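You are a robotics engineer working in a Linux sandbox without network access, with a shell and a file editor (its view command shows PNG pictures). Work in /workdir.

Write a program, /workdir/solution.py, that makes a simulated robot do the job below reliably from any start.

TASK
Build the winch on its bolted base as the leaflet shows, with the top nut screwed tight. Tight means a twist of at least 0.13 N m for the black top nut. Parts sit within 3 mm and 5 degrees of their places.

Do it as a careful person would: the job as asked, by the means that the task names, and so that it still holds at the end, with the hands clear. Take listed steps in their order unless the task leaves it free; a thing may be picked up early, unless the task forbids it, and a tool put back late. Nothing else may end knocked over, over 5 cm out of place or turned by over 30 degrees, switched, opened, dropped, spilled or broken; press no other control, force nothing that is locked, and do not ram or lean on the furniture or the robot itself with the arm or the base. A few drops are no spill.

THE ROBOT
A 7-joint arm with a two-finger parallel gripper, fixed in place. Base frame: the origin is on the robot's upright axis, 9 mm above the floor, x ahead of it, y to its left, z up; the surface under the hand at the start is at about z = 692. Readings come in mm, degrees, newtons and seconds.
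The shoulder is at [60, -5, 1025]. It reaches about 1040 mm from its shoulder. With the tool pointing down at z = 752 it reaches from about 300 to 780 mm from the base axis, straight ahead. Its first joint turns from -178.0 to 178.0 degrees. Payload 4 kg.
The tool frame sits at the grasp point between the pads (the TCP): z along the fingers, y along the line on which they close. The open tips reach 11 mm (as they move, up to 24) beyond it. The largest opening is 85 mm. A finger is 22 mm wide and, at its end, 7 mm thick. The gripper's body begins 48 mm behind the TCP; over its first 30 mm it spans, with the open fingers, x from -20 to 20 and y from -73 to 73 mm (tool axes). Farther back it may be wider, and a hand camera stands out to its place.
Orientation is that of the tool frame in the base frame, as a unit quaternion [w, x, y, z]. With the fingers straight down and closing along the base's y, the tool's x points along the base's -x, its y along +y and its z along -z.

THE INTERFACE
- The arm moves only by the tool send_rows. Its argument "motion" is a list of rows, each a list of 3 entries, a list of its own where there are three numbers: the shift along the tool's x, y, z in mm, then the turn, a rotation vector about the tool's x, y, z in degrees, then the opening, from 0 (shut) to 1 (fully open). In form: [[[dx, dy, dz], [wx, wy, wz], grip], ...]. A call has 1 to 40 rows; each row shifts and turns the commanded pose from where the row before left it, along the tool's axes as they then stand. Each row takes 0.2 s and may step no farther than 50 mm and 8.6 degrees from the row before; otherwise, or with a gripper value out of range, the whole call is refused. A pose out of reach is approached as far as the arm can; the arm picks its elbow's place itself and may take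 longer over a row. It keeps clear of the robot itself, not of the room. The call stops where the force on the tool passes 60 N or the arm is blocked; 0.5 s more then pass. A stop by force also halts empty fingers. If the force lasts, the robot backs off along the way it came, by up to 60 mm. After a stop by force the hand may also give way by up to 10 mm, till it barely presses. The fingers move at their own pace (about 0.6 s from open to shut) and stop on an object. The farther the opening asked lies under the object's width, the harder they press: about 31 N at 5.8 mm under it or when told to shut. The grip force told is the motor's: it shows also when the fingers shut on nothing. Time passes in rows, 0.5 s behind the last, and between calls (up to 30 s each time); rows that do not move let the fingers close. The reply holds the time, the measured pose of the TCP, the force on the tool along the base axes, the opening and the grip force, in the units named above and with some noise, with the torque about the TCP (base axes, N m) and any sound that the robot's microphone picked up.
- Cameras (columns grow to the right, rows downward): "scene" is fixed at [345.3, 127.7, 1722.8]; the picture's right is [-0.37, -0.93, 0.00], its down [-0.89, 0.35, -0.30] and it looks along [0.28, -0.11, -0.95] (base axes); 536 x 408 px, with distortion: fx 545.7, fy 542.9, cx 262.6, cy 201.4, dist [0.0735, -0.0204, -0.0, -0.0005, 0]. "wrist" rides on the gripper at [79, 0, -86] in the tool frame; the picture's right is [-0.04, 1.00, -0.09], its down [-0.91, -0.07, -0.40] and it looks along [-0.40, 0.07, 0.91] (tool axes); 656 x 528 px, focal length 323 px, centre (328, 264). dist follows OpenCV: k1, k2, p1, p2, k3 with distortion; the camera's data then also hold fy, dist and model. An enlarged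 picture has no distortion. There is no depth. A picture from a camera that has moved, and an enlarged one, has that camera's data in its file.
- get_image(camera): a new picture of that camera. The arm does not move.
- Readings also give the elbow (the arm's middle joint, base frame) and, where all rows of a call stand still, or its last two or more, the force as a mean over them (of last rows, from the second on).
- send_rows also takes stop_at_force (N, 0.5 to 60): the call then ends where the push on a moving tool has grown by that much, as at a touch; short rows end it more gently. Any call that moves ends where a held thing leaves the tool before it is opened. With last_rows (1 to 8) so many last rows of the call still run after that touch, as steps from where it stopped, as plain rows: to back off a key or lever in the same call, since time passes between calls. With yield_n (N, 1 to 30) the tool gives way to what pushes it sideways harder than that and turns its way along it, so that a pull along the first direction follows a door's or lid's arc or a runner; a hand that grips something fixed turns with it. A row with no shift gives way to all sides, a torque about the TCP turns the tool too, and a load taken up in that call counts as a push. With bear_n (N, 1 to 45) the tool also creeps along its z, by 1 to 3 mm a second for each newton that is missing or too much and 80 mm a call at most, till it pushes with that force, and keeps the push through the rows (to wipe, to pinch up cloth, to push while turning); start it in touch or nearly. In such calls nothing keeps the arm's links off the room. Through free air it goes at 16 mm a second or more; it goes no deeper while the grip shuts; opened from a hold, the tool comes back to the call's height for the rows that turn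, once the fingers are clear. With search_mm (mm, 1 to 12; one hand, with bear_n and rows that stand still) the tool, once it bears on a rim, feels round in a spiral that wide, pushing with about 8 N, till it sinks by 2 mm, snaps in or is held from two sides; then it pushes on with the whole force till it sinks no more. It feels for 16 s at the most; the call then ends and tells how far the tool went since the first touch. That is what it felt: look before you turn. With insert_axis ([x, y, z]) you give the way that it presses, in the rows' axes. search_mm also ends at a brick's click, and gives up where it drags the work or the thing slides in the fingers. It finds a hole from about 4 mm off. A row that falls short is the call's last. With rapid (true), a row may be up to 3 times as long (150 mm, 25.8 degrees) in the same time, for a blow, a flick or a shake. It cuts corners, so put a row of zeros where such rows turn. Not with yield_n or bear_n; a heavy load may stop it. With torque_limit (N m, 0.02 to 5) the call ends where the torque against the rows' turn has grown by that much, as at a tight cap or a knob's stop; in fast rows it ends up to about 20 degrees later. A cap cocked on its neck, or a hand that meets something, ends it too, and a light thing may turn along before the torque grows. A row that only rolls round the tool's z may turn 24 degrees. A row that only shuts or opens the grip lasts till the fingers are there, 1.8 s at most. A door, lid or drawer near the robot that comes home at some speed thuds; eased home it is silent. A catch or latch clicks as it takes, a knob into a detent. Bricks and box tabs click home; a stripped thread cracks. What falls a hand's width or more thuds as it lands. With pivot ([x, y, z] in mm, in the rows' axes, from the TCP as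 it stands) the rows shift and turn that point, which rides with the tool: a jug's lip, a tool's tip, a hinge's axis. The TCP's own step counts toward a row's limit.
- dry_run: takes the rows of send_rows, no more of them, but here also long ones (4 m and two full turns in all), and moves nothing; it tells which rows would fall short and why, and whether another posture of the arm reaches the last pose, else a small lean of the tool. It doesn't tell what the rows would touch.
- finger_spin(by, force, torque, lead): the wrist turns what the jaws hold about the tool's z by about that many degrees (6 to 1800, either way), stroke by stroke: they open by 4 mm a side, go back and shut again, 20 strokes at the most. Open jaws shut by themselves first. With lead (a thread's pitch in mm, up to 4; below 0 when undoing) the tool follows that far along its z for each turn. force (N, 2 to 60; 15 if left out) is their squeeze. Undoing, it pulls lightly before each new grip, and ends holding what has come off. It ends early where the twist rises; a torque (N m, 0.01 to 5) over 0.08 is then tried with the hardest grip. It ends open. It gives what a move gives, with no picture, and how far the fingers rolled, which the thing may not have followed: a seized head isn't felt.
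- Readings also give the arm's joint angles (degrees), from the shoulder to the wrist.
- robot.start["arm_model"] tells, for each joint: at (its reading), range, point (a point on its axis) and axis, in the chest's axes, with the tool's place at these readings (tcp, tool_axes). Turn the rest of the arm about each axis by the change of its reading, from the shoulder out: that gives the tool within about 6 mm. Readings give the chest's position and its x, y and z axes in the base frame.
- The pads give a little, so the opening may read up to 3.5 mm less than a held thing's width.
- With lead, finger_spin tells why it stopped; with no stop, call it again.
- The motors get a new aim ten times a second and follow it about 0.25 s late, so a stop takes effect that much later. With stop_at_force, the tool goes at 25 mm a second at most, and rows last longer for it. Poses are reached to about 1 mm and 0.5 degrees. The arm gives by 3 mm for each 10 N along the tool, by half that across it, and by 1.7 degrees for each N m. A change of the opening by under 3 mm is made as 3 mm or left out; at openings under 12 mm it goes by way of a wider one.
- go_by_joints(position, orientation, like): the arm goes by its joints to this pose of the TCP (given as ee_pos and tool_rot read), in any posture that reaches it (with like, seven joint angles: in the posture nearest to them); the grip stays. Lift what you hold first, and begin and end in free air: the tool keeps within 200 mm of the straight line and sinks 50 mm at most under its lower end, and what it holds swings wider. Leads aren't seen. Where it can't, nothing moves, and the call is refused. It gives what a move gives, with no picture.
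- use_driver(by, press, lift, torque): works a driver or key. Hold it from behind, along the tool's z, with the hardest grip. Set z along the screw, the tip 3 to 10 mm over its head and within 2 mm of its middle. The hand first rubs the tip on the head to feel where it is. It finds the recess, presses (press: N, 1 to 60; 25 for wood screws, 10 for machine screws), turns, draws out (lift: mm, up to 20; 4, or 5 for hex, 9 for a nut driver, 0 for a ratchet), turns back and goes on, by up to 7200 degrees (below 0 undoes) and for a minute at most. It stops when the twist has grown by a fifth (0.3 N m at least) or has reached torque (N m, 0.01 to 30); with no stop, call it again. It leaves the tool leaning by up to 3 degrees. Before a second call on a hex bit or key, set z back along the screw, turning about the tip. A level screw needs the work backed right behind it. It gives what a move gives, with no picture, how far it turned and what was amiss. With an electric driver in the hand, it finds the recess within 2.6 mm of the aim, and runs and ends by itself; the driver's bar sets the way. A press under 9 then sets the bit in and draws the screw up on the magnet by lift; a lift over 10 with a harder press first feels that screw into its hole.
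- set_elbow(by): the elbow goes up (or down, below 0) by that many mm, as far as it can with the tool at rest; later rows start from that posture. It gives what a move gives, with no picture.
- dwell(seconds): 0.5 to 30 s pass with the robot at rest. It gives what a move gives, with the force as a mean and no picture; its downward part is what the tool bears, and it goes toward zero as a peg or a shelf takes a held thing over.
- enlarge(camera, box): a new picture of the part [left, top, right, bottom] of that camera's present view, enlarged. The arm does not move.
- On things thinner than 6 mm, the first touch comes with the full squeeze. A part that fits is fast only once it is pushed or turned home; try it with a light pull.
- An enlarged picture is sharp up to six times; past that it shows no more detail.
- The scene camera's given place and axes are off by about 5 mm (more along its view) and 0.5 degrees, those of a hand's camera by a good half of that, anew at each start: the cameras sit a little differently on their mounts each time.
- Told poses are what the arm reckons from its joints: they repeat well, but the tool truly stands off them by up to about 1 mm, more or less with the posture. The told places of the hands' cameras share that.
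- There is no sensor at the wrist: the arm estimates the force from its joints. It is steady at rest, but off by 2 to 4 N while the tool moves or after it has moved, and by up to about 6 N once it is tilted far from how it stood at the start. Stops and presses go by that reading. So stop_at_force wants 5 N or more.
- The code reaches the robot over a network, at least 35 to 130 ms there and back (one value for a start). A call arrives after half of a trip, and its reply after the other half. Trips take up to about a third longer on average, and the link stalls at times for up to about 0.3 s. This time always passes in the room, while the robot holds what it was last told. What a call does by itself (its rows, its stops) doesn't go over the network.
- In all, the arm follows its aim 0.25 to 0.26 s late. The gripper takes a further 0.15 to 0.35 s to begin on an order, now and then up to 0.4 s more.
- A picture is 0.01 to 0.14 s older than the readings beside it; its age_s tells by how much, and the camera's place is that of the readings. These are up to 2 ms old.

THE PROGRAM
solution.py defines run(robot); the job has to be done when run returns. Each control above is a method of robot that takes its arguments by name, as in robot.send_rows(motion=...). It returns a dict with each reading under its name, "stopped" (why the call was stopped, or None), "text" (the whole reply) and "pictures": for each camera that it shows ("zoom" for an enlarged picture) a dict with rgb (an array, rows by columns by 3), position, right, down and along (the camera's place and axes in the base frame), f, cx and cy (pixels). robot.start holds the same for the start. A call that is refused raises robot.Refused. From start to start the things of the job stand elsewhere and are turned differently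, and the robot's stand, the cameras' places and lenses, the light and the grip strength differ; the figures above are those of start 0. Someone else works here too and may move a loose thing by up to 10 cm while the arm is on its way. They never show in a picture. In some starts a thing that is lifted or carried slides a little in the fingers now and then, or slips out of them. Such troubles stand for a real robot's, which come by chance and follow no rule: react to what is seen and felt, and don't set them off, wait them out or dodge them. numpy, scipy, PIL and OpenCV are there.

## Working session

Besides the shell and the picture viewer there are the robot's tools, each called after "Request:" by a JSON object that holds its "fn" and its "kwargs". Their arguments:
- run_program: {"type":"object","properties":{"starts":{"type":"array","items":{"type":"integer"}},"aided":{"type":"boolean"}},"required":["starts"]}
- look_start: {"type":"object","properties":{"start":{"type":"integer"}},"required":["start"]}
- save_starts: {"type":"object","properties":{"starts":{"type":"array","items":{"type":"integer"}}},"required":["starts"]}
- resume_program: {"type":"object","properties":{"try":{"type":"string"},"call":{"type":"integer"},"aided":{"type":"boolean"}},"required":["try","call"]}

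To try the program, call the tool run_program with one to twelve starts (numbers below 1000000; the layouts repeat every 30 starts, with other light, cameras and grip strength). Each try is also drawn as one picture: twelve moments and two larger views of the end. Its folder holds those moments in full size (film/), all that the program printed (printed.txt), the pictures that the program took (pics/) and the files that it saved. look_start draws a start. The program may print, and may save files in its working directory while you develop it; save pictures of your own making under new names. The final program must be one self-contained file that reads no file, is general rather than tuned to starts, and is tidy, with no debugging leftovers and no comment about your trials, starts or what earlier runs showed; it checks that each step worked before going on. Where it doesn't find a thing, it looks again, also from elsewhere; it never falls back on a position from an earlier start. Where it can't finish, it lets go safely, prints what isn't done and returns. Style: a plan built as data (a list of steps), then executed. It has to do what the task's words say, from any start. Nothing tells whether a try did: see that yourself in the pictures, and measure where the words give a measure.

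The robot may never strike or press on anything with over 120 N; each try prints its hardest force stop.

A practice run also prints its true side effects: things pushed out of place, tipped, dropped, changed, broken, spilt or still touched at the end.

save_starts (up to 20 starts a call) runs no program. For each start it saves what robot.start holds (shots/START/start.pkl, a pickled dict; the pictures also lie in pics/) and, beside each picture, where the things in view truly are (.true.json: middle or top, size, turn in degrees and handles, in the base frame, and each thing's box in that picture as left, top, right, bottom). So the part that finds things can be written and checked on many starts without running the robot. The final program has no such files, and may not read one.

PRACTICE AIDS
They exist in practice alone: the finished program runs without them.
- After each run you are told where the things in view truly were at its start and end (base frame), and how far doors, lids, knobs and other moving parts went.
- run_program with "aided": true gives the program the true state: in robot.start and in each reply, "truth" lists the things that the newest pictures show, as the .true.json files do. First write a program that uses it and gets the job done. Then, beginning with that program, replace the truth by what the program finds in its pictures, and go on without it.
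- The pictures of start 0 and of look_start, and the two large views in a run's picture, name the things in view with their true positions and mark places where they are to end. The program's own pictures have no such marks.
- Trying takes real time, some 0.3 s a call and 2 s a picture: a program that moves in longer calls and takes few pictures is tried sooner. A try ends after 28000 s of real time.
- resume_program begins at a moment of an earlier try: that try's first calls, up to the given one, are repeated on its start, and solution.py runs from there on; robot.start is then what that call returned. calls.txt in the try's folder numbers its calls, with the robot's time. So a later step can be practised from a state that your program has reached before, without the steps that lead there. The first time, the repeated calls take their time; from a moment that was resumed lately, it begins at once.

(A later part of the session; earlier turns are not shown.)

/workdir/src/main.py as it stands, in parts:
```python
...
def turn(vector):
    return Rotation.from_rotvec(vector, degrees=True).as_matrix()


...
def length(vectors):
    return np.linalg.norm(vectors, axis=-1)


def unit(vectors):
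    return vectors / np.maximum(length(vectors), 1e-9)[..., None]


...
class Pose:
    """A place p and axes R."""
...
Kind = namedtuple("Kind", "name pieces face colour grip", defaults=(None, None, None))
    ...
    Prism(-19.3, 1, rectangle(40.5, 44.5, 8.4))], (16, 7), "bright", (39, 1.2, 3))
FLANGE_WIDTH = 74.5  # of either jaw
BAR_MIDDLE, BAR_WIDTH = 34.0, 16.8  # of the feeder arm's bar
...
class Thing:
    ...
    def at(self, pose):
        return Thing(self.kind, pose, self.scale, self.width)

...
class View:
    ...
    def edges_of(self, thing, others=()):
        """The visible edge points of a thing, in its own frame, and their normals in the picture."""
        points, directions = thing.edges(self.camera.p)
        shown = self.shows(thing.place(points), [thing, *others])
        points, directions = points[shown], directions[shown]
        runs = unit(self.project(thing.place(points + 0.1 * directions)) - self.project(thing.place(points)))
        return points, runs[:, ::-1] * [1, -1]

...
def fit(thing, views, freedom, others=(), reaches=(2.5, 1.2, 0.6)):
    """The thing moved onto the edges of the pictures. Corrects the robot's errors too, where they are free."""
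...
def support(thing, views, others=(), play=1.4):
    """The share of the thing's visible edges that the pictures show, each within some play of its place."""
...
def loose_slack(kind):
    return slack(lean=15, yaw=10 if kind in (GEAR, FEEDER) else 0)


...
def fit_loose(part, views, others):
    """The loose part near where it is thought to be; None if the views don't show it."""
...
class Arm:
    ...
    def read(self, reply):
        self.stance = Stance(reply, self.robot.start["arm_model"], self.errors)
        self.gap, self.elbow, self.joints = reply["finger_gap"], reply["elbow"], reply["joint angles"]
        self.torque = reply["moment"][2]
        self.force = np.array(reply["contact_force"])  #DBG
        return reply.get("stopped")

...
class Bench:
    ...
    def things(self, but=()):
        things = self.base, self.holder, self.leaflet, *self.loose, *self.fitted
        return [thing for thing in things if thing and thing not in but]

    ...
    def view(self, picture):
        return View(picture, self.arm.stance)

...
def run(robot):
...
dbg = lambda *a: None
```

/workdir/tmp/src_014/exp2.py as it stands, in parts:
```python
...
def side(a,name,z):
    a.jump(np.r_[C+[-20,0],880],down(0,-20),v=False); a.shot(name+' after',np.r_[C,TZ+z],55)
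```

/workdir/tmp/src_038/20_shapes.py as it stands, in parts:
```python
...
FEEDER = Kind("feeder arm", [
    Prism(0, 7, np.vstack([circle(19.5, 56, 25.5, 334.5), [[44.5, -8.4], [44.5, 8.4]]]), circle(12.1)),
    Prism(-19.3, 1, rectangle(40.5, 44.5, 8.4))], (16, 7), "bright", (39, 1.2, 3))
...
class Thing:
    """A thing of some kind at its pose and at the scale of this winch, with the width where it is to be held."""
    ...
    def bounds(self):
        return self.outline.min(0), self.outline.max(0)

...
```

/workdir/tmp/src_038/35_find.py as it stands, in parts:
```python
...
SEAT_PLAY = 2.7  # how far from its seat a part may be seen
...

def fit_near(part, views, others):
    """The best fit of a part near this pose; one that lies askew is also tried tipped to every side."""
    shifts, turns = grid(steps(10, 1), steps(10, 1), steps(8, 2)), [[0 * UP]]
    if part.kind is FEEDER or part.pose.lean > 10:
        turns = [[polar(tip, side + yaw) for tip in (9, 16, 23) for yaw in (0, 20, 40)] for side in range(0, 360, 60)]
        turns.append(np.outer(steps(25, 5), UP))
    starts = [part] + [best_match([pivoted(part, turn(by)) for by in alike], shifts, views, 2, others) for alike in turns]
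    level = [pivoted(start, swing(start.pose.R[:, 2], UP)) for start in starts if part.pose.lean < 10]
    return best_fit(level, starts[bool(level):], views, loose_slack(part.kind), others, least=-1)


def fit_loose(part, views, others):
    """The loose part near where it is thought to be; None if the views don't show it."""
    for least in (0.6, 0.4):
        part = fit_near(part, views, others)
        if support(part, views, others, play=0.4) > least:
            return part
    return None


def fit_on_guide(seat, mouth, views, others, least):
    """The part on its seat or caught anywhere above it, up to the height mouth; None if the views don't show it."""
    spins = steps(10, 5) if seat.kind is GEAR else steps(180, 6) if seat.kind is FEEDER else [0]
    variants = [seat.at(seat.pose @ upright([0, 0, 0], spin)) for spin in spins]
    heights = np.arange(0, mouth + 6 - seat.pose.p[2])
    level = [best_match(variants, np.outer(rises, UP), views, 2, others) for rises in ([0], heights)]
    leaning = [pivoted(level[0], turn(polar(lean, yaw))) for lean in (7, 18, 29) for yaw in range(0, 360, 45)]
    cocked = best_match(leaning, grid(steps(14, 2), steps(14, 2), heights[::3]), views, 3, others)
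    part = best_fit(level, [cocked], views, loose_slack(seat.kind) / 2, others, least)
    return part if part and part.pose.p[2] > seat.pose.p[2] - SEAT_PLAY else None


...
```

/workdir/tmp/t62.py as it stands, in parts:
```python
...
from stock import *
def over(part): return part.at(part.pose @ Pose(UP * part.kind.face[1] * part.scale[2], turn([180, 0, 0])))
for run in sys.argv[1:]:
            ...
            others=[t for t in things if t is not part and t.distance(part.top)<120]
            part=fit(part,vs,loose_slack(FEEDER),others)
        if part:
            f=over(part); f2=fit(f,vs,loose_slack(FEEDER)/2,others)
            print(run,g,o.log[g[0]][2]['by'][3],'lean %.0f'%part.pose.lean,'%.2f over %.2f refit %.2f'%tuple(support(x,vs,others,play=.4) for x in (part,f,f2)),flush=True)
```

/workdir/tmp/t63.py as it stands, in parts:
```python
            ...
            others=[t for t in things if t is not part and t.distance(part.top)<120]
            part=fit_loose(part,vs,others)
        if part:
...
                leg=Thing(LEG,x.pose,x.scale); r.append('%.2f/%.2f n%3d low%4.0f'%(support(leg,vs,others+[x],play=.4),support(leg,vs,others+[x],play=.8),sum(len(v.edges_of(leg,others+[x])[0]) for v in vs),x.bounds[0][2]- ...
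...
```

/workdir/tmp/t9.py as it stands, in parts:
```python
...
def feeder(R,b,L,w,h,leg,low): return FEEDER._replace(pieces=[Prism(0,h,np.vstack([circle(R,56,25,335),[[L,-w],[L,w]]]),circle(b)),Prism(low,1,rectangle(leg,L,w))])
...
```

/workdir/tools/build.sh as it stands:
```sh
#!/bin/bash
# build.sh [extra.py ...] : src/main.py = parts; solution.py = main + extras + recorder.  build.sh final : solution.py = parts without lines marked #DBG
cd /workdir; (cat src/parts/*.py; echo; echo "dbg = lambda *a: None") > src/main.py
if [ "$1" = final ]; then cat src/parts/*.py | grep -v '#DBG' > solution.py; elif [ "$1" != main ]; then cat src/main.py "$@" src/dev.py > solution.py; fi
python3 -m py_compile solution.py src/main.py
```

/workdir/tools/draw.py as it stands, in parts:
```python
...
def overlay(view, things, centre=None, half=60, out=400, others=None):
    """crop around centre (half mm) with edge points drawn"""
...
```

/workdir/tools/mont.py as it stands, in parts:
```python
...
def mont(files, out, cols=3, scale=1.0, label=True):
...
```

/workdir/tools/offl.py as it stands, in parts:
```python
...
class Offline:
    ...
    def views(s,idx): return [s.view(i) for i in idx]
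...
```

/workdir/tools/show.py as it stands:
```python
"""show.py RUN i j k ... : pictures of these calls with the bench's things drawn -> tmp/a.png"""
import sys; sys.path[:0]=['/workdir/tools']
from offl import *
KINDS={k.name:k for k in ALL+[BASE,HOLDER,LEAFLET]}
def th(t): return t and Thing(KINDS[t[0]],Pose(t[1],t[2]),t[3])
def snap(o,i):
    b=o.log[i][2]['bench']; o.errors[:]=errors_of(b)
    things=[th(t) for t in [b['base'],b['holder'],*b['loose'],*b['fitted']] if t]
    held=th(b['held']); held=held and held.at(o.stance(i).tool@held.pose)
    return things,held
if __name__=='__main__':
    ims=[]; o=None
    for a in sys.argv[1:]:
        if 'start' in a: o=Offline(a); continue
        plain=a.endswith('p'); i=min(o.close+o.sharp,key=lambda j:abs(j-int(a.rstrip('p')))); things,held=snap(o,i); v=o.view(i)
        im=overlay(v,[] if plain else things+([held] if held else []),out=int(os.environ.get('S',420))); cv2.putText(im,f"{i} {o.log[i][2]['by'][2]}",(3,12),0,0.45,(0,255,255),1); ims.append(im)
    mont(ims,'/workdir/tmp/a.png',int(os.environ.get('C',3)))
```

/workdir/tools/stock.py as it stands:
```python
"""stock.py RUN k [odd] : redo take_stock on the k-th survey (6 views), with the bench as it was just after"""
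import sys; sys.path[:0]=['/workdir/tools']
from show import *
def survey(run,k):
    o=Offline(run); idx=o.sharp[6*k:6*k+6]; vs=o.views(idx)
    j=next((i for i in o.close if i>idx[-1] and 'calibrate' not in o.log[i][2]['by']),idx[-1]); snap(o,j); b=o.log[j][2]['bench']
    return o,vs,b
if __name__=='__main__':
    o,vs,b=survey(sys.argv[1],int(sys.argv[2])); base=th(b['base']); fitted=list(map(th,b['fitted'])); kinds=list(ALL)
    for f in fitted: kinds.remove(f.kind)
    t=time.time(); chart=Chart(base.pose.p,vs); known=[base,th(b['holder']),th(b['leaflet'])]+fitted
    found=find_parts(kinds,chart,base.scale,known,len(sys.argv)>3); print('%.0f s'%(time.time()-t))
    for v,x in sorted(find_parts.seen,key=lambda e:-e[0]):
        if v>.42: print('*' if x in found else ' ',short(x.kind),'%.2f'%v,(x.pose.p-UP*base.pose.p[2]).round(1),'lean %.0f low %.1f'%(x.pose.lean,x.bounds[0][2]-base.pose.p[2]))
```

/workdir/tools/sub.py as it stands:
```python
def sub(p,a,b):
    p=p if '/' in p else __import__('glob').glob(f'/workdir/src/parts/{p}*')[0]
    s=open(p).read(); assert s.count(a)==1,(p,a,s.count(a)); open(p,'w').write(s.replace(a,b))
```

```bash
cd /workdir && export OMP_NUM_THREADS=1 OPENBLAS_NUM_THREADS=1; sed -n '/^class Prism/,/^Kind = /p;/^class Thing/,$p' src/parts/20_shapes.py; python3 - <<'E'
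s=open('tmp/t62.py').read()
a=s.index("            f=over(part)")
s=s[:a]+'''            LEG=FEEDER._replace(solids=FEEDER.solids[1:]); r=[]
            for x in (part,over(part)):
                leg=Thing(LEG,x.pose,x.scale); r.append('%.2f/%.2f n%3d low%4.0f'%(support(leg,vs,others+[x],play=.4),support(leg,vs,others+[x],play=.8),sum(len(v.edges_of(leg,others+[x])[0]) for v in vs),x.bounds[0][2]-things[0].pose.p[2]))
            print(run[:3]+run[9:],g[0],o.log[g[0]][2]['by'][3][:4],'%3.0f'%part.pose.lean,' | '.join(r),flush=True)
'''
s=s.replace("part=fit(part,vs,loose_slack(FEEDER),others)","part=fit_loose(part,vs,others)")
open('tmp/t63.py','w').write(s)
E
(timeout 500 python3 tmp/t63.py 036_start66 036_start68 036_start79 037_start67 037_start71 037_start74 037_start77 038_start82 038_start80 035_start52 > tmp/o1.txt 2>&1 &) ; timeout 500 python3 tmp/t63.py 035_start41 035_start43 035_start32  > tmp/o2.txt 2>&1; sleep 20; cat tmp/o1.txt tmp/o2.txt
```

```text
class Prism:
    """A flat figure, with or without holes, between two heights."""

    def __init__(self, bottom, top, *outlines):
        self.bottom, self.top, self.outlines = bottom, top, outlines
        self.section = Section(outlines)

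    def distance(self, points):
        across = self.section.distance(points[..., :2])
        along = np.maximum(self.bottom - points[..., 2], points[..., 2] - self.top)
        return np.hypot(across.clip(0), along.clip(0)) + np.minimum(np.maximum(across, along), 0)

    def edges(self, eye):
        """Points and directions of the upper and lower rims and, for an eye that looks from the side, of the corners."""
        for outline in self.outlines:
            sides = np.roll(outline, -1, 0) - outline
            corners = outline[length(unit(sides) - unit(np.roll(sides, 1, 0))) > 0.5]
            for z in np.linspace(self.bottom, self.top, 5)[1:-1] if abs(unit(eye)[2]) < 0.5 else ():
                yield raised(corners, z), np.tile(UP, (len(corners), 1))
            counts = np.clip(length(sides) / 1.5, 1, 30).astype(int)
            shares = np.concatenate([(np.arange(count) + 0.5) / count for count in counts])
            starts, sides = np.repeat(outline, counts, 0), np.repeat(sides, counts, 0)
            for z in (self.bottom, self.top):
                yield raised(starts + sides * shares[:, None], z), raised(unit(sides), 0.0)


def tube(bore, radius, height):
    return Turned((bore, 0), (radius, 0), (radius, height), (bore, height))


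def cog(teeth, root, tip):
    corners = [(root, -0.29), (tip, -0.13), (tip, 0.13), (root, 0.29)]
    return np.array([polar(r, (tooth + share) * 360 / teeth)[:2] for tooth in range(teeth) for r, share in corners])


# A kind of thing at its usual size; the whole set is scaled by what the base measures.
# face: radius and height of a circle on its top; colour: how that looks;
# grip: the width where it is held, and the best and the worst height for the pads' lower end.
Kind = namedtuple("Kind", "name pieces face colour grip", defaults=(None, None, None))
class Thing:
    """A thing of some kind at its pose and at the scale of this winch, with the width where it is to be held."""

    def __init__(self, kind, pose, scale, width=None):
        self.kind, self.pose, self.scale = kind, pose, np.array(scale, float)
        self.width = width or kind.grip and kind.grip[0] * scale[0]

    def at(self, pose):
        return Thing(self.kind, pose, self.scale, self.width)

    def held_across(self, width):
        return Thing(self.kind, self.pose, self.scale, width * self.scale[0])

    def place(self, points):
        return self.pose.apply(np.asarray(points) * self.scale)

    def own(self, points):
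        return self.pose.inverse().apply(points) / self.scale

    def distance(self, points):
        points = self.own(points)
        return np.min([piece.distance(points) for piece in self.kind.pieces], 0) * self.scale.min()

    def edges(self, eye):
        """The edges' points and directions in the thing's own frame."""
        lines = [line for piece in self.kind.pieces for line in piece.edges(self.own(eye))]
        return [np.concatenate(half) for half in zip(*lines)]

    @cached_property
    def outline(self):
        return self.place(self.edges(self.place([1000, 0, 0]))[0])

    @cached_property
    def bounds(self):
        return self.outline.min(0), self.outline.max(0)

    @property
    def top(self):
        return self.place([0, 0, self.kind.face[1]])

    def face(self, above=0.5):
        return self.place(raised(circle(self.kind.face[0], 24), self.kind.face[1] + above))
Traceback (most recent call last):
  File "/workdir/tmp/t63.py", line 25, in <module>
    LEG=FEEDER._replace(solids=FEEDER.solids[1:]); r=[]
                               ^^^^^^^^^^^^^
AttributeError: 'Kind' object has no attribute 'solids'
Traceback (most recent call last):
  File "/workdir/tmp/t63.py", line 25, in <module>
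    LEG=FEEDER._replace(solids=FEEDER.solids[1:]); r=[]
                               ^^^^^^^^^^^^^
AttributeError: 'Kind' object has no attribute 'solids'
```

```bash
cd /workdir && export OMP_NUM_THREADS=1 OPENBLAS_NUM_THREADS=1; grep -n "Prism(" src/parts/20_shapes.py | cut -c1-150; python3 - <<'E'
import sys; sys.path[:0]=['tools']
from sub import sub
sub('20','''        """Points and directions of the upper and lower rims and, for an eye that looks from the side, of the corners."""
''','''        """Points and directions of the rims, and of the corners where they are tall or seen from the side."""
        corner_points = 12 if self.top - self.bottom > 18 else 3 if abs(unit(eye)[2]) < 0.5 else 0
''')
sub('20','''            for z in np.linspace(self.bottom, self.top, 5)[1:-1] if abs(unit(eye)[2]) < 0.5 else ():
''','''            for z in np.linspace(self.bottom, self.top, corner_points + 2)[1:-1]:
''')
E
tools/build.sh main; sed -i 's/solids/pieces/g' tmp/t63.py
(timeout 500 python3 tmp/t63.py 036_start66 036_start68 036_start79 037_start67 037_start71 037_start74 037_start77 038_start82 038_start80 035_start52 > tmp/o1.txt 2>&1 &) ; timeout 500 python3 tmp/t63.py 035_start41 035_start43 035_start32  > tmp/o2.txt 2>&1; sleep 30; cat tmp/o1.txt tmp/o2.txt
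```

```text
110:BASE = Kind("base", [*CASTING.pieces, Prism(0, PLATE_TOP, rectangle(-83, 83, 83)),
113:    Prism(0, 11.8, rectangle(-112.3, 112.3, 34.1)),
117:LEAFLET = Kind("leaflet", [Prism(-215, 215, np.array([[0.0, 0.0], [250, 0], [150, 300]]))])
119:GEAR = Kind("brass gear", [Prism(0, 11.4, cog(16, 14.05, 16.7), circle(4.2, 24))], (10, 11.4), "yellow", (33.3, 2, 5))
131:    Prism(0, 7, np.vstack([circle(19.5, 56, 25.5, 334.5), [[44.5, -8.4], [44.5, 8.4]]]), circle(12.1)),
132:    Prism(-19.3, 1, rectangle(40.5, 44.5, 8.4))], (16, 7), "bright", (39, 1.2, 3))
03666 460 insp  31 0.70/0.70 n 94 low   1 | 0.12/0.13 n139 low   1
03666 472 insp  31 0.57/0.70 n 94 low  -0 | 0.12/0.12 n139 low   1
03666 523 insp  18 0.75/0.70 n 91 low  -0 | 0.29/0.33 n139 low  -0
03666 543 chec   0 0.89/0.99 n 90 low  93 | 0.36/0.39 n140 low 114
03668 434 insp  48 0.72/0.84 n115 low   1 | 0.21/0.21 n149 low   1
03668 456 chec   0 0.78/0.78 n 46 low  89 | 0.29/0.31 n129 low 109
03679 101 insp   0 0.49/0.57 n 65 low   0 | 0.12/0.17 n130 low  18
03679 690 insp  17 0.62/0.62 n125 low  -0 | 0.31/0.31 n154 low   0
03679 742 insp  18 0.56/0.56 n124 low  -0 | 0.23/0.23 n150 low   0
03679 762 chec   0 0.83/0.89 n 90 low  79 | 0.39/0.40 n140 low  98
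03767 432 insp  18 0.65/0.60 n 91 low  -1 | 0.28/0.29 n140 low   1
03767 455 chec   0 0.79/0.79 n 47 low  92 | 0.36/0.35 n120 low 114
03771 62 insp  14 0.68/0.64 n 79 low  -1 | 0.38/0.38 n129 low  13
03771 409 insp  18 0.44/0.54 n124 low  -2 | 0.24/0.30 n152 low  -1
03771 432 chec   0 0.82/0.88 n 73 low  96 | 0.37/0.37 n140 low 118
03774 367 insp   7 0.69/0.69 n 72 low  -1 | 0.17/0.19 n132 low  12
03774 387 chec   0 0.74/0.97 n 62 low  89 | 0.39/0.40 n131 low 109
03777 313 insp  18 0.56/0.55 n 93 low  -1 | 0.15/0.19 n139 low   0
03777 334 chec   0 0.56/0.79 n 65 low  90 | 0.35/0.35 n141 low 111
03882 454 insp  47 0.71/0.71 n109 low   0 | 0.20/0.20 n140 low   0
03882 476 chec   0 0.87/0.98 n 90 low  85 | 0.38/0.38 n141 low 105
03880 430 insp  21 0.67/0.66 n 92 low   1 | 0.31/0.32 n139 low   1
03880 450 chec   0 0.74/0.87 n 53 low  98 | 0.32/0.32 n133 low 121
03552 641 insp  18 0.63/0.65 n 89 low   0 | 0.19/0.21 n134 low   0
03552 726 insp 179 0.80/0.79 n128 low  -0 | 0.12/0.16 n 64 low -20
03552 731 insp 179 0.77/0.77 n128 low  -1 | 0.09/0.14 n 64 low -20
03552 803 insp 178 0.61/0.61 n132 low  -1 | 0.26/0.34 n 65 low -21
03552 808 insp 178 0.58/0.58 n132 low  -1 | 0.25/0.28 n 64 low -21
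03541 63 insp   8 0.65/0.65 n 83 low  -0 | 0.22/0.23 n122 low  13
03541 607 insp  18 0.70/0.70 n 94 low  -1 | 0.19/0.21 n140 low   0
03541 691 insp 179 0.67/0.71 n140 low  -0 | 0.47/0.59 n 91 low -22
03541 696 insp 179 0.72/0.73 n141 low  -0 | 0.54/0.61 n 90 low -23
03541 781 insp 179 0.63/0.65 n139 low  -0 | 0.46/0.46 n 91 low -22
03541 786 insp 179 0.66/0.68 n139 low   0 | 0.45/0.48 n 91 low -22
03541 838 insp  18 0.59/0.59 n 90 low  -1 | 0.30/0.34 n140 low   1
03541 859 chec   0 0.81/0.81 n 74 low  97 | 0.33/0.33 n129 low 120
03543 322 insp  18 0.87/0.87 n 67 low  -0 | 0.17/0.21 n130 low  11
03543 523 insp  19 0.80/0.80 n 97 low  -1 | 0.31/0.32 n142 low   0
03543 576 insp  19 0.87/0.87 n125 low   0 | 0.39/0.42 n153 low   1
03543 660 insp 179 0.83/0.80 n132 low  -0 | 0.21/0.27 n 66 low -19
03543 665 insp 178 0.83/0.83 n132 low  -1 | 0.26/0.29 n 66 low -20
03543 751 insp 179 0.73/0.71 n135 low  -0 | 0.35/0.40 n 75 low -18
03543 756 insp 179 0.76/0.76 n134 low  -0 | 0.25/0.34 n 65 low -19
03543 849 insp  90 0.92/0.92 n114 low   0 | 0.06/0.06 n109 low   0
03543 854 insp  90 0.92/0.91 n114 low   0 | 0.04/0.05 n112 low   0
03543 875 insp  19 0.81/0.81 n 91 low  -1 | 0.49/0.49 n140 low   0
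03543 896 chec   0 0.98/0.98 n 47 low  80 | 0.41/0.41 n123 low  99
03532 314 insp  18 0.76/0.75 n 92 low  -0 | 0.37/0.38 n139 low   1
03532 495 insp 179 0.84/0.82 n140 low  -0 | 0.50/0.52 n 92 low -20
03532 500 insp 179 0.88/0.86 n140 low  -1 | 0.51/0.55 n 92 low -21
03532 584 insp 180 0.71/0.72 n140 low   0 | 0.44/0.44 n 93 low -20
03532 589 insp 180 0.66/0.71 n140 low   0 | 0.45/0.48 n 93 low -20
03532 674 insp 179 0.87/0.86 n129 low   0 | 0.27/0.30 n 66 low -19
03532 680 insp 179 0.91/0.89 n129 low  -0 | 0.27/0.29 n 66 low -19
03532 764 insp  89 0.02/0.04 n109 low  -0 | 0.76/0.81 n118 low  -0
03532 769 insp  89 0.01/0.01 n108 low   2 | 0.33/0.47 n118 low   2
```

```bash
cd /workdir && export OMP_NUM_THREADS=1 OPENBLAS_NUM_THREADS=1; python3 - <<'E'
import sys; sys.path[:0]=['tools']
from sub import sub
sub('20','''FLANGE_WIDTH = 74.5''','''FEEDER_LEG = Kind("feeder arm's leg", FEEDER.pieces[1:])
FLANGE_WIDTH = 74.5''')
sub('35','''def fit_near(part, views, others):
''','''def right_way_round(part, views, others):
    """The part; a feeder arm is turned over if its leg shows better so, for nothing else tells its faces apart."""
    if part.kind is not FEEDER:
        return part
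    over = fit(part.at(Pose(part.top, part.pose.R @ turn([180, 0, 0]))), views, loose_slack(FEEDER) / 2, others)
    dbg("  legs", [round(support(Thing(FEEDER_LEG, one.pose, one.scale), views, [one, *others], 0.6), 2).item() for one in (part, over)])  #DBG
    return max(part, over, key=lambda one: support(Thing(FEEDER_LEG, one.pose, one.scale), views, [one, *others], 0.6))


def fit_near(part, views, others):
''')
sub('35','''        part = fit_near(part, views, others)
''','''        part = right_way_round(fit_near(part, views, others), views, others)
''')
sub('35','''    return part if part and part.pose.p[2] > seat.pose.p[2] - SEAT_PLAY else None
''','''    return right_way_round(part, views, others) if part and part.pose.p[2] > seat.pose.p[2] - SEAT_PLAY else None
''')
s=open('tmp/t62.py').read()
a=s.index("        if part:\n")
s=s[:a]+'''        r=[]
        if part and 'inspect' in o.log[g[0]][2]['by']:
            w=fit_loose(over(start),vs,others); r=[w and round(length(w.outline-part.outline).max(),1)]
        print(run[:3]+run[9:],g[0],o.log[g[0]][2]['by'][3][:4],part and '%3.0f'%part.pose.lean,[x[1] for x in out if 'legs' in x[0]],*r,flush=True); out.clear()
'''
s=s.replace("part=fit(part,vs,loose_slack(FEEDER),others)","start=part; part=fit_loose(part,vs,others)").replace("def over","import main; out=[]; main.dbg=lambda *a: out.append(a)\ndef over")
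open('tmp/t64.py','w').write(s)
E
sed -i 's/, 0.6), 2).item() for one/, 0.6) * 100) for one/' src/parts/35_find.py; tools/build.sh main
(timeout 540 python3 tmp/t64.py 036_start66 036_start68 036_start79 037_start67 037_start71 037_start77 038_start82 > tmp/o1.txt 2>&1 &) ; timeout 540 python3 tmp/t64.py 035_start41 035_start32  > tmp/o2.txt 2>&1; sleep 20; cat tmp/o1.txt tmp/o2.txt
```

```text
03666 460 insp  31 [[50, 15], [70, 13], [12, 70]] 0.0
03666 472 insp  31 [[49, 18], [66, 12], [13, 68]] 1.5
03666 487 chec None []
03666 523 insp  18 [[73, 35], [32, 68]] 0.4
03666 543 chec   0 [[98, 38]]
03668 434 insp  48 [[46, 24], [82, 24], [21, 64]] 2.4
03668 456 chec   0 [[78, 48]]
03679 101 insp   0 [[57, 24], [24, 61]] 0.4
03679 690 insp  17 [[62, 31], [31, 50]] 0.8
03679 706 chec None []
03679 742 insp  18 [[56, 22], [23, 56]] 0.0
03679 762 chec   0 [[86, 36]]
03767 432 insp  18 [[65, 39], [26, 59]] 0.7
03767 455 chec   0 [[79, 38]]
03771 62 insp  14 [[66, 38], [37, 71]] 0.2
03771 409 insp  18 [[51, 28], [33, 46]] 0.7
03771 432 chec   0 [[88, 49]]
03777 313 insp  18 [[56, 16], [16, 46]] 0.4
03777 334 chec   0 [[56, 29]]
03882 454 insp  47 [[72, 21], [21, 70]] 0.5
03882 476 chec   0 [[94, 39]]
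03541 63 insp   8 [[65, 21], [21, 60]] 1.1
03541 607 insp  18 [[70, 29], [19, 70]] 0.0
03541 624 chec None []
03541 691 insp 179 [[69, 62], [53, 70]] 0.0
03541 696 insp 179 [[73, 67], [59, 72]] 0.7
03541 714 chec None []
03541 781 insp 179 [[65, 58], [49, 64]] 0.0
03541 786 insp 179 [[67, 59], [47, 67]] 0.0
03541 838 insp  18 [[59, 36], [31, 56]] 0.3
03541 859 chec   0 [[82, 46]]
03532 314 insp  18 [[77, 34], [34, 76]] 0.0
03532 495 insp 179 [[83, 57], [48, 84]] 0.2
03532 500 insp 179 [[87, 57], [52, 87]] 0.0
03532 517 chec None []
03532 584 insp 180 [[71, 50], [42, 71]] 0.5
03532 589 insp 180 [[66, 53], [48, 71]] 0.6
03532 607 chec None []
03532 674 insp 179 [[87, 26], [24, 86]] 0.0
03532 680 insp 179 [[90, 32], [32, 89]] 0.1
03532 764 insp  90 [[2, 82], [89, 2]] 1.9
03532 769 insp  90 [[1, 91], [85, 2]] 0.7
```

```bash
cd /workdir && export OMP_NUM_THREADS=1 OPENBLAS_NUM_THREADS=1; cat > tmp/t65.py <<'E'
import sys; sys.path[:0]=['/workdir/tools']
from stock import *
o=Offline('035_start41'); things,_=snap(o,698); vs=o.views([696,698]); part=[t for t in things if t.kind is FEEDER][0]
part=fit(part,vs,loose_slack(FEEDER)); over=fit(part.at(Pose(part.top, part.pose.R @ turn([180, 0, 0]))), vs, loose_slack(FEEDER) / 2)
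mont([overlay(v,[x],out=420) for x in (part,over) for v in vs],'tmp/a.png',2)
E
timeout 200 python3 tmp/t65.py
```

```text
(no output)
```

View /workdir/tmp/a.png

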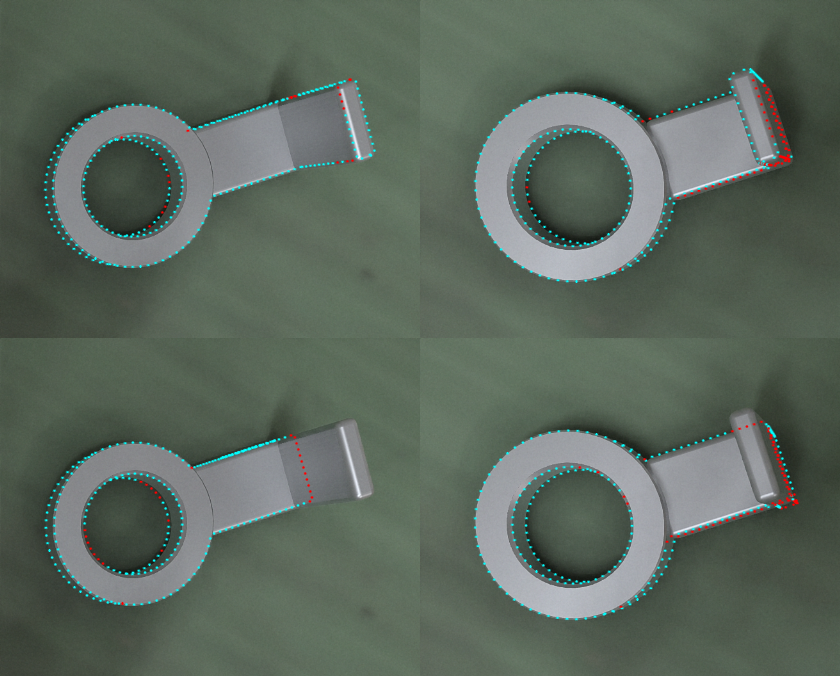

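```bash
cd /workdir && export OMP_NUM_THREADS=1 OPENBLAS_NUM_THREADS=1; python3 - <<'E'
import re
p='src/parts/35_find.py'; s=open(p).read()
a=s.index('def right_way_round'); b=s.index('def fit_near')
s=s[:a]+'''def leg_evidence(feeder, views, others):
    """The edge points of the feeder arm's leg that the views show, less those that they don't."""
    leg, others = Thing(FEEDER_LEG, feeder.pose, feeder.scale), [feeder, *others]
    counts = {view: len(view.edges_of(leg, others)[0]) for view in views}
    return sum(count * (2 * support(leg, [view], others, play=0.6) - 1) for view, count in counts.items() if count >= 25)


def right_way_round(part, views, others):
    """The part; a feeder arm is turned over if its leg shows better so, for nothing else tells its faces apart."""
    if part.kind is not FEEDER:
        return part
    over = fit(part.at(Pose(part.top, part.pose.R @ turn([180, 0, 0]))), views, loose_slack(FEEDER) / 2, others)
    dbg("  legs", [round(leg_evidence(one, views, others)) for one in (part, over)])  #DBG
    return max(part, over, key=lambda feeder: leg_evidence(feeder, views, others))


'''+s[b:]
open(p,'w').write(s)
E
tools/build.sh main
(timeout 540 python3 tmp/t64.py 036_start66 036_start68 036_start79 037_start67 037_start71 037_start77 038_start82 036_start61 036_start64 036_start70 > tmp/o1.txt 2>&1 &) ; timeout 540 python3 tmp/t64.py 035_start41 035_start32 038_start72 038_start73 038_start75 038_start81 037_start96 037_start98 > tmp/o2.txt 2>&1; sleep 5; cat tmp/o1.txt tmp/o2.txt | grep -v None
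```

```text
03666 460 insp  31 [[0, -98], [38, -103], [-105, 38]] 0.0
03666 472 insp  31 [[-2, -89], [30, -107], [-103, 34]] 1.5
03666 523 insp  18 [[41, -41], [-51, 33]] 0.4
03666 543 chec   0 [[86, -30]]
03668 434 insp  48 [[-7, -81], [73, -78], [-86, 35]] 2.4
03668 456 chec   0 [[26, -5]]
03679 101 insp   0 [[9, -75], [-75, 14]] 0.4
03679 690 insp  17 [[31, -58], [-58, -1]] 0.8
03679 742 insp  18 [[14, -85], [-81, 14]] 0.0
03679 762 chec   0 [[64, -40]]
03767 432 insp  18 [[27, -31], [-66, 17]] 0.7
03767 455 chec   0 [[27, -35]]
03771 62 insp  14 [[18, -31], [-33, 26]] 0.2
03771 409 insp  18 [[2, -68], [-53, -10]] 0.7
03771 432 chec   0 [[55, -2]]
03777 313 insp  18 [[11, -95], [-95, -7]] 0.4
03777 334 chec   0 [[8, -55]]
03882 454 insp  47 [[47, -80], [-80, 43]] 0.5
03882 476 chec   0 [[80, -32]]
03661 407 insp  19 [[36, -84], [-84, 34]] 0.0
03661 428 chec   0 [[41, -32]]
03664 312 insp  18 [[48, -89], [-89, 44]] 0.1
03664 332 chec   0 [[30, -23]]
03670 315 insp  16 [[74, -87], [-87, 68]] 0.3
03670 335 chec   0 [[44, 9]]
03541 63 insp   8 [[18, -71], [-71, 12]] 1.1
03541 607 insp  18 [[38, -59], [-87, 38]] 0.0
03541 691 insp 179 [[54, 22], [6, 56]] 0.0
03541 696 insp 179 [[65, 30], [16, 62]] 0.7
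03541 781 insp 179 [[43, 14], [-1, 39]] 0.0
03541 786 insp 179 [[47, 16], [-5, 47]] 0.0
03541 838 insp  18 [[16, -40], [-54, 10]] 0.3
03541 859 chec   0 [[48, -12]]
03532 314 insp  18 [[50, -45], [-45, 48]] 0.0
03532 495 insp 179 [[92, 12], [-4, 96]] 0.2
03532 500 insp 179 [[104, 12], [4, 104]] 0.0
03532 584 insp 180 [[60, 0], [-15, 60]] 0.5
03532 589 insp 180 [[46, 6], [-3, 58]] 0.6
03532 674 insp 179 [[95, -32], [-34, 93]] 0.0
03532 680 insp 179 [[103, -24], [-24, 101]] 0.1
03532 764 insp  90 [[-105, 76], [91, -105]] 1.9
03532 769 insp  90 [[-106, 95], [81, -104]] 0.7
03872 307 insp   8 [[29, -26], [-24, 9]] 1.3
03872 329 chec   0 [[43, -28]]
03873 327 insp   7 [[17, -55], [-70, 21]] 0.5
03873 348 chec   0 [[29, -31]]
03875 65 insp  11 [[60, -12], [-11, 28]] 0.4
03875 334 insp  18 [[63, -68], [-68, 63]] 0.0
03875 354 chec   0 [[30, -23]]
03881 62 insp   0 [[43, -102], [-100, 33]] 0.3
03881 381 insp  18 [[0, -59], [-59, -3]] 0.0
03881 402 chec   0 [[43, 4]]
03796 335 insp  27 [[6, -91], [-99, 6]] 0.0
03796 355 chec   0 [[40, -35]]
03798 403 insp  26 [[52, -39], [-45, 52]] 0.0
03798 423 chec   0 [[38, -5]]
```

```bash
cd /workdir && tools/build.sh
```

```text
(no output)
```

Request:
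{"fn": "run_program", "kwargs": {"starts": [23,53,83,27,57]}}

```text
start 23: the program ran to its end; ended at 1347 s after 757 calls; force stops 0; side effects: none; picture: runs/040_start23/film.png
truly, at the start (base frame, mm): brass gear middle [406.0, 236.0, 765.0], turned -49.0 degrees; brass gear middle [503.0, -113.0, 765.0], turned 128.0 degrees; white thrust washer middle [593.0, -137.0, 781.0], turned 110.0 degrees; roller bearing middle [754.0, 7.0, 767.0], turned -91.0 degrees; roller bearing middle [625.0, 284.0, 767.0], turned -60.0 degrees; blue spacer middle [568.0, 148.0, 764.0], turned 104.0 degrees; winch drum middle [711.0, 167.0, 789.0], turned -87.0 degrees; black lower jaw middle [696.0, -152.0, 766.0], turned -25.0 degrees; red stripper ring middle [699.0, 311.0, 763.0], turned 143.0 degrees; silver upper jaw middle [726.0, -316.0, 765.0], turned 80.0 degrees; feeder arm middle [550.0, 106.0, 774.0], turned -130.0 degrees; winch spindle middle [471.0, -365.0, 801.0], turned -41.0 degrees; black top nut middle [565.0, 347.0, 765.0], turned 110.0 degrees; bottle cap middle [379.0, -244.0, 944.0], turned -131.0 degrees; vinegar bottle middle [379.0, -244.0, 854.0], turned -131.0 degrees; wooden parts holder middle [596.0, -212.0, 780.0], turned -88.0 degrees
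truly, at the end (base frame, mm): winch drum middle [631.0, -4.0, 812.0], turned -117.0 degrees; black lower jaw middle [631.0, -4.0, 851.0], turned -10.0 degrees; silver upper jaw middle [631.0, -4.0, 864.0], turned 80.0 degrees; feeder arm middle [630.0, -16.0, 864.0], turned -97.0 degrees; winch spindle middle [631.0, -4.0, 864.0], turned 5.0 degrees; black top nut middle [631.0, -4.0, 887.0], turned -86.0 degrees; bottle cap middle [379.0, -244.0, 944.0], turned -131.0 degrees; winch leaflet middle [911.0, -10.0, 884.0], turned -96.0 degrees; wooden parts holder middle [596.0, -212.0, 780.0], turned -88.0 degrees; vinegar bottle middle [379.0, -244.0, 854.0], turned -131.0 degrees
                                                                                                                                                                                                                                                                                                                                                                                                                                                                                                                                                                                                                                                                                                                                                                                                                                                                                                                                                                                                                                                                                                                                                                                                                                                                                                                                                                                                                                                                                                                                                                                                                                                                                                                                                                        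                                                                                                                                                                                                                                                                                                                                                                                                                                                                                                                                                                                                                                                                                                                                                                                                   
real 2028 s, cpu 927 s

start 53: the program ran to its end; ended at 1054 s after 534 calls; force stops 0; side effects: none; picture: runs/040_start53/film.png
truly, at the start (base frame, mm): brass gear middle [406.0, 236.0, 765.0], turned -49.0 degrees; brass gear middle [503.0, -113.0, 765.0], turned 128.0 degrees; white thrust washer middle [593.0, -137.0, 781.0], turned 110.0 degrees; roller bearing middle [754.0, 7.0, 767.0], turned -91.0 degrees; roller bearing middle [625.0, 284.0, 767.0], turned -60.0 degrees; blue spacer middle [568.0, 148.0, 764.0], turned 104.0 degrees; winch drum middle [711.0, 167.0, 789.0], turned -87.0 degrees; black lower jaw middle [696.0, -152.0, 766.0], turned -25.0 degrees; red stripper ring middle [699.0, 311.0, 763.0], turned 143.0 degrees; silver upper jaw middle [726.0, -316.0, 765.0], turned 80.0 degrees; feeder arm middle [552.0, 103.0, 774.0], turned -116.0 degrees; winch spindle middle [471.0, -365.0, 801.0], turned -41.0 degrees; black top nut middle [565.0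, 347.0, 765.0], turned 110.0 degrees; bottle cap middle [379.0, -244.0, 944.0], turned -131.0 degrees
truly, at the end (base frame, mm): winch drum middle [631.0, -4.0, 812.0], turned -102.0 degrees; black lower jaw middle [631.0, -4.0, 851.0], turned -10.0 degrees; silver upper jaw middle [631.0, -4.0, 864.0], turned 110.0 degrees; feeder arm middle [630.0, -15.0, 864.0], turned -97.0 degrees; winch spindle middle [631.0, -4.0, 864.0], turned 5.0 degrees; black top nut middle [631.0, -4.0, 887.0], turned -90.0 degrees; bottle cap middle [379.0, -244.0, 944.0], turned -131.0 degrees; wooden parts holder middle [596.0, -212.0, 780.0], turned -88.0 degrees; vinegar bottle middle [379.0, -244.0, 854.0], turned -131.0 degrees; winch leaflet middle [911.0, -10.0, 884.0], turned -96.0 degrees
                                                                                                                                                                                                                                                                                                                                                                                                                                                                                                                                                                                                                                                                                                                                                                                                                                                                                                                                                                                                                                                                                                                                                                                                                                                                                                                                                                                                                                                                                                                                                                                                                                                                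                                                                                                                                                                                                                                                                                                                                                                                                                                                                                                                                                                                                                                                                                                                                                                                                                                                                                                           
real 1522 s, cpu 476 s

start 83: the program ran to its end; ended at 1347 s after 744 calls; force stops 0; side effects: none; picture: runs/040_start83/film.png
truly, at the start (base frame, mm): brass gear middle [406.0, 236.0, 765.0], turned -49.0 degrees; brass gear middle [503.0, -113.0, 765.0], turned 128.0 degrees; white thrust washer middle [593.0, -137.0, 781.0], turned 110.0 degrees; roller bearing middle [754.0, 7.0, 767.0], turned -91.0 degrees; roller bearing middle [625.0, 284.0, 767.0], turned -60.0 degrees; blue spacer middle [567.0, 150.0, 764.0], turned 103.0 degrees; winch drum middle [711.0, 167.0, 789.0], turned -87.0 degrees; black lower jaw middle [696.0, -152.0, 766.0], turned -25.0 degrees; red stripper ring middle [699.0, 311.0, 763.0], turned 143.0 degrees; silver upper jaw middle [726.0, -316.0, 765.0], turned 80.0 degrees; feeder arm middle [564.0, 104.0, 774.0], turned -144.0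 degrees; winch spindle middle [471.0, -365.0, 801.0], turned -41.0 degrees; black top nut middle [565.0, 347.0, 765.0], turned 110.0 degrees; bottle cap middle [434.0, 40.0, 944.0], turned -131.0 degrees; vinegar bottle middle [434.0, 40.0, 854.0], turned -131.0 degrees
truly, at the end (base frame, mm): winch drum middle [630.0, -3.0, 812.0], turned -102.0 degrees; black lower jaw middle [631.0, -4.0, 851.0], turned -10.0 degrees; silver upper jaw middle [631.0, -3.0, 864.0], turned 110.0 degrees; feeder arm middle [630.0, -15.0, 864.0], turned -97.0 degrees; winch spindle middle [631.0, -4.0, 864.0], turned 4.0 degrees; black top nut middle [631.0, -4.0, 887.0], turned -103.0 degrees; bottle cap middle [434.0, 40.0, 944.0], turned -131.0 degrees; vinegar bottle middle [434.0, 40.0, 854.0], turned -131.0 degrees; winch leaflet middle [911.0, -10.0, 884.0], turned -96.0 degrees; wooden parts holder middle [596.0, -212.0, 780.0], turned -88.0 degrees
                                                                                                                                                                                                                                                                                                                                                                                                                                                                                                                                                                                                                                                                                                                                                                                                                                                                                                                                                                                                                                                                                                                                                                                                                                                                                                                                                                                                                                                                                          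                                                                                                                                                                                                                                                                                                                                                                                                                                                                                                                                                                                                                                                                                                                                                                                                                                                                                                                                                                                                                                                                                
real 2242 s, cpu 1111 s

start 27: the program ran to its end; ended at 875 s after 438 calls; force stops 0; side effects: none; picture: runs/040_start27/film.png
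truly, at the start (base frame, mm): brass gear middle [410.0, 440.0, 741.0], turned 119.0 degrees; brass gear middle [603.0, 492.0, 741.0], turned 142.0 degrees; white thrust washer middle [508.0, 18.0, 757.0], turned 109.0 degrees; roller bearing middle [516.0, 520.0, 743.0], turned -22.0 degrees; roller bearing middle [454.0, 246.0, 743.0], turned -92.0 degrees; blue spacer middle [485.0, 335.0, 740.0], turned 5.0 degrees; winch drum middle [670.0, 320.0, 765.0], turned 10.0 degrees; black lower jaw middle [638.0, -39.0, 742.0], turned -100.0 degrees; red stripper ring middle [612.0, -178.0, 740.0], turned -6.0 degrees; silver upper jaw middle [336.0, 300.0, 741.0], turned -69.0 degrees; feeder arm middle [477.0, 150.0, 745.0], turned -166.0 degrees; winch spindle middle [481.0, -157.0, 776.0], turned 25.0 degrees; black top nut middle [570.0, 372.0, 742.0], turned 155.0 degrees; wooden parts holder middle [523.0, -56.0, 756.0], turned -78.0 degrees
truly, at the end (base frame, mm): winch drum middle [577.0, 157.0, 787.0], turned -5.0 degrees; black lower jaw middle [578.0, 157.0, 823.0], turned -85.0 degrees; silver upper jaw middle [577.0, 157.0, 836.0], turned -99.0 degrees; feeder arm middle [578.0, 145.0, 836.0], turned -83.0 degrees; winch spindle middle [578.0, 157.0, 836.0], turned 55.0 degrees; black top nut middle [578.0, 157.0, 857.0], turned 104.0 degrees; wooden parts holder middle [523.0, -56.0, 756.0], turned -78.0 degrees; bottle cap middle [751.0, -159.0, 916.0], turned -94.0 degrees; vinegar bottle middle [751.0, -159.0, 828.0], turned -94.0 degrees; winch leaflet middle [866.0, 186.0, 854.0], turned -84.0 degrees
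                                                                                                                                                                                                                                                                                                                                                                                                                                                                                                                                                                                                                                                                                                                                                                                                                                                                                                                                                                                                                                                                                                                                                                                                                                                                                                                                                                                                                                                                                                                                                                                                                                                                                                                                                                                                                                                                                                                                                                                                                                                                                                                                                                                                                                                                                                                                                                                                                                                                                                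                                                                            
real 975 s, cpu 164 s

start 57: the program ran to its end; ended at 911 s after 454 calls; force stops 0; side effects: none; picture: runs/040_start57/film.png
truly, at the start (base frame, mm): brass gear middle [410.0, 440.0, 741.0], turned 119.0 degrees; brass gear middle [603.0, 492.0, 741.0], turned 142.0 degrees; white thrust washer middle [508.0, 18.0, 757.0], turned 109.0 degrees; roller bearing middle [516.0, 520.0, 743.0], turned -22.0 degrees; roller bearing middle [454.0, 245.0, 743.0], turned -92.0 degrees; blue spacer middle [486.0, 335.0, 740.0], turned 5.0 degrees; winch drum middle [670.0, 320.0, 765.0], turned 10.0 degrees; black lower jaw middle [638.0, -39.0, 742.0], turned -100.0 degrees; red stripper ring middle [612.0, -178.0, 740.0], turned -6.0 degrees; silver upper jaw middle [336.0, 300.0, 741.0], turned -69.0 degrees; feeder arm middle [486.0, 156.0, 745.0], turned -167.0 degrees; winch spindle middle [481.0, -158.0, 776.0], turned 25.0 degrees; black top nut middle [570.0, 372.0, 742.0], turned 155.0 degrees
truly, at the end (base frame, mm): winch drum middle [578.0, 157.0, 787.0], turned -5.0 degrees; black lower jaw middle [578.0, 157.0, 823.0], turned -85.0 degrees; red stripper ring middle [578.0, 157.0, 824.0], turned 40.0 degrees; silver upper jaw middle [577.0, 157.0, 836.0], turned -99.0 degrees; feeder arm middle [579.0, 145.0, 836.0], turned -84.0 degrees; winch spindle middle [577.0, 157.0, 836.0], turned 58.0 degrees; black top nut middle [578.0, 157.0, 857.0], turned 115.0 degrees; wooden parts holder middle [523.0, -56.0, 756.0], turned -78.0 degrees; bottle cap middle [751.0, -159.0, 916.0], turned -94.0 degrees; vinegar bottle middle [751.0, -159.0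, 828.0], turned -94.0 degrees; winch leaflet middle [866.0, 186.0, 854.0], turned -84.0 degrees
                                                                                                                                                                                                                                                                                                                                                                                                                                                                                                                                                                                                                                                                                                                                                                                                                                                                                                                                                                                                                                                                                                                                                                                                                                                                                                                                                                                                                                                                                                                                                                                                                                                                                                                                                                                                                                                                                                                                                                                                                                                                                                                                                                                                                                                                                                                                                                                               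                                                                                                                                                                             
real 991 s, cpu 175 s
```

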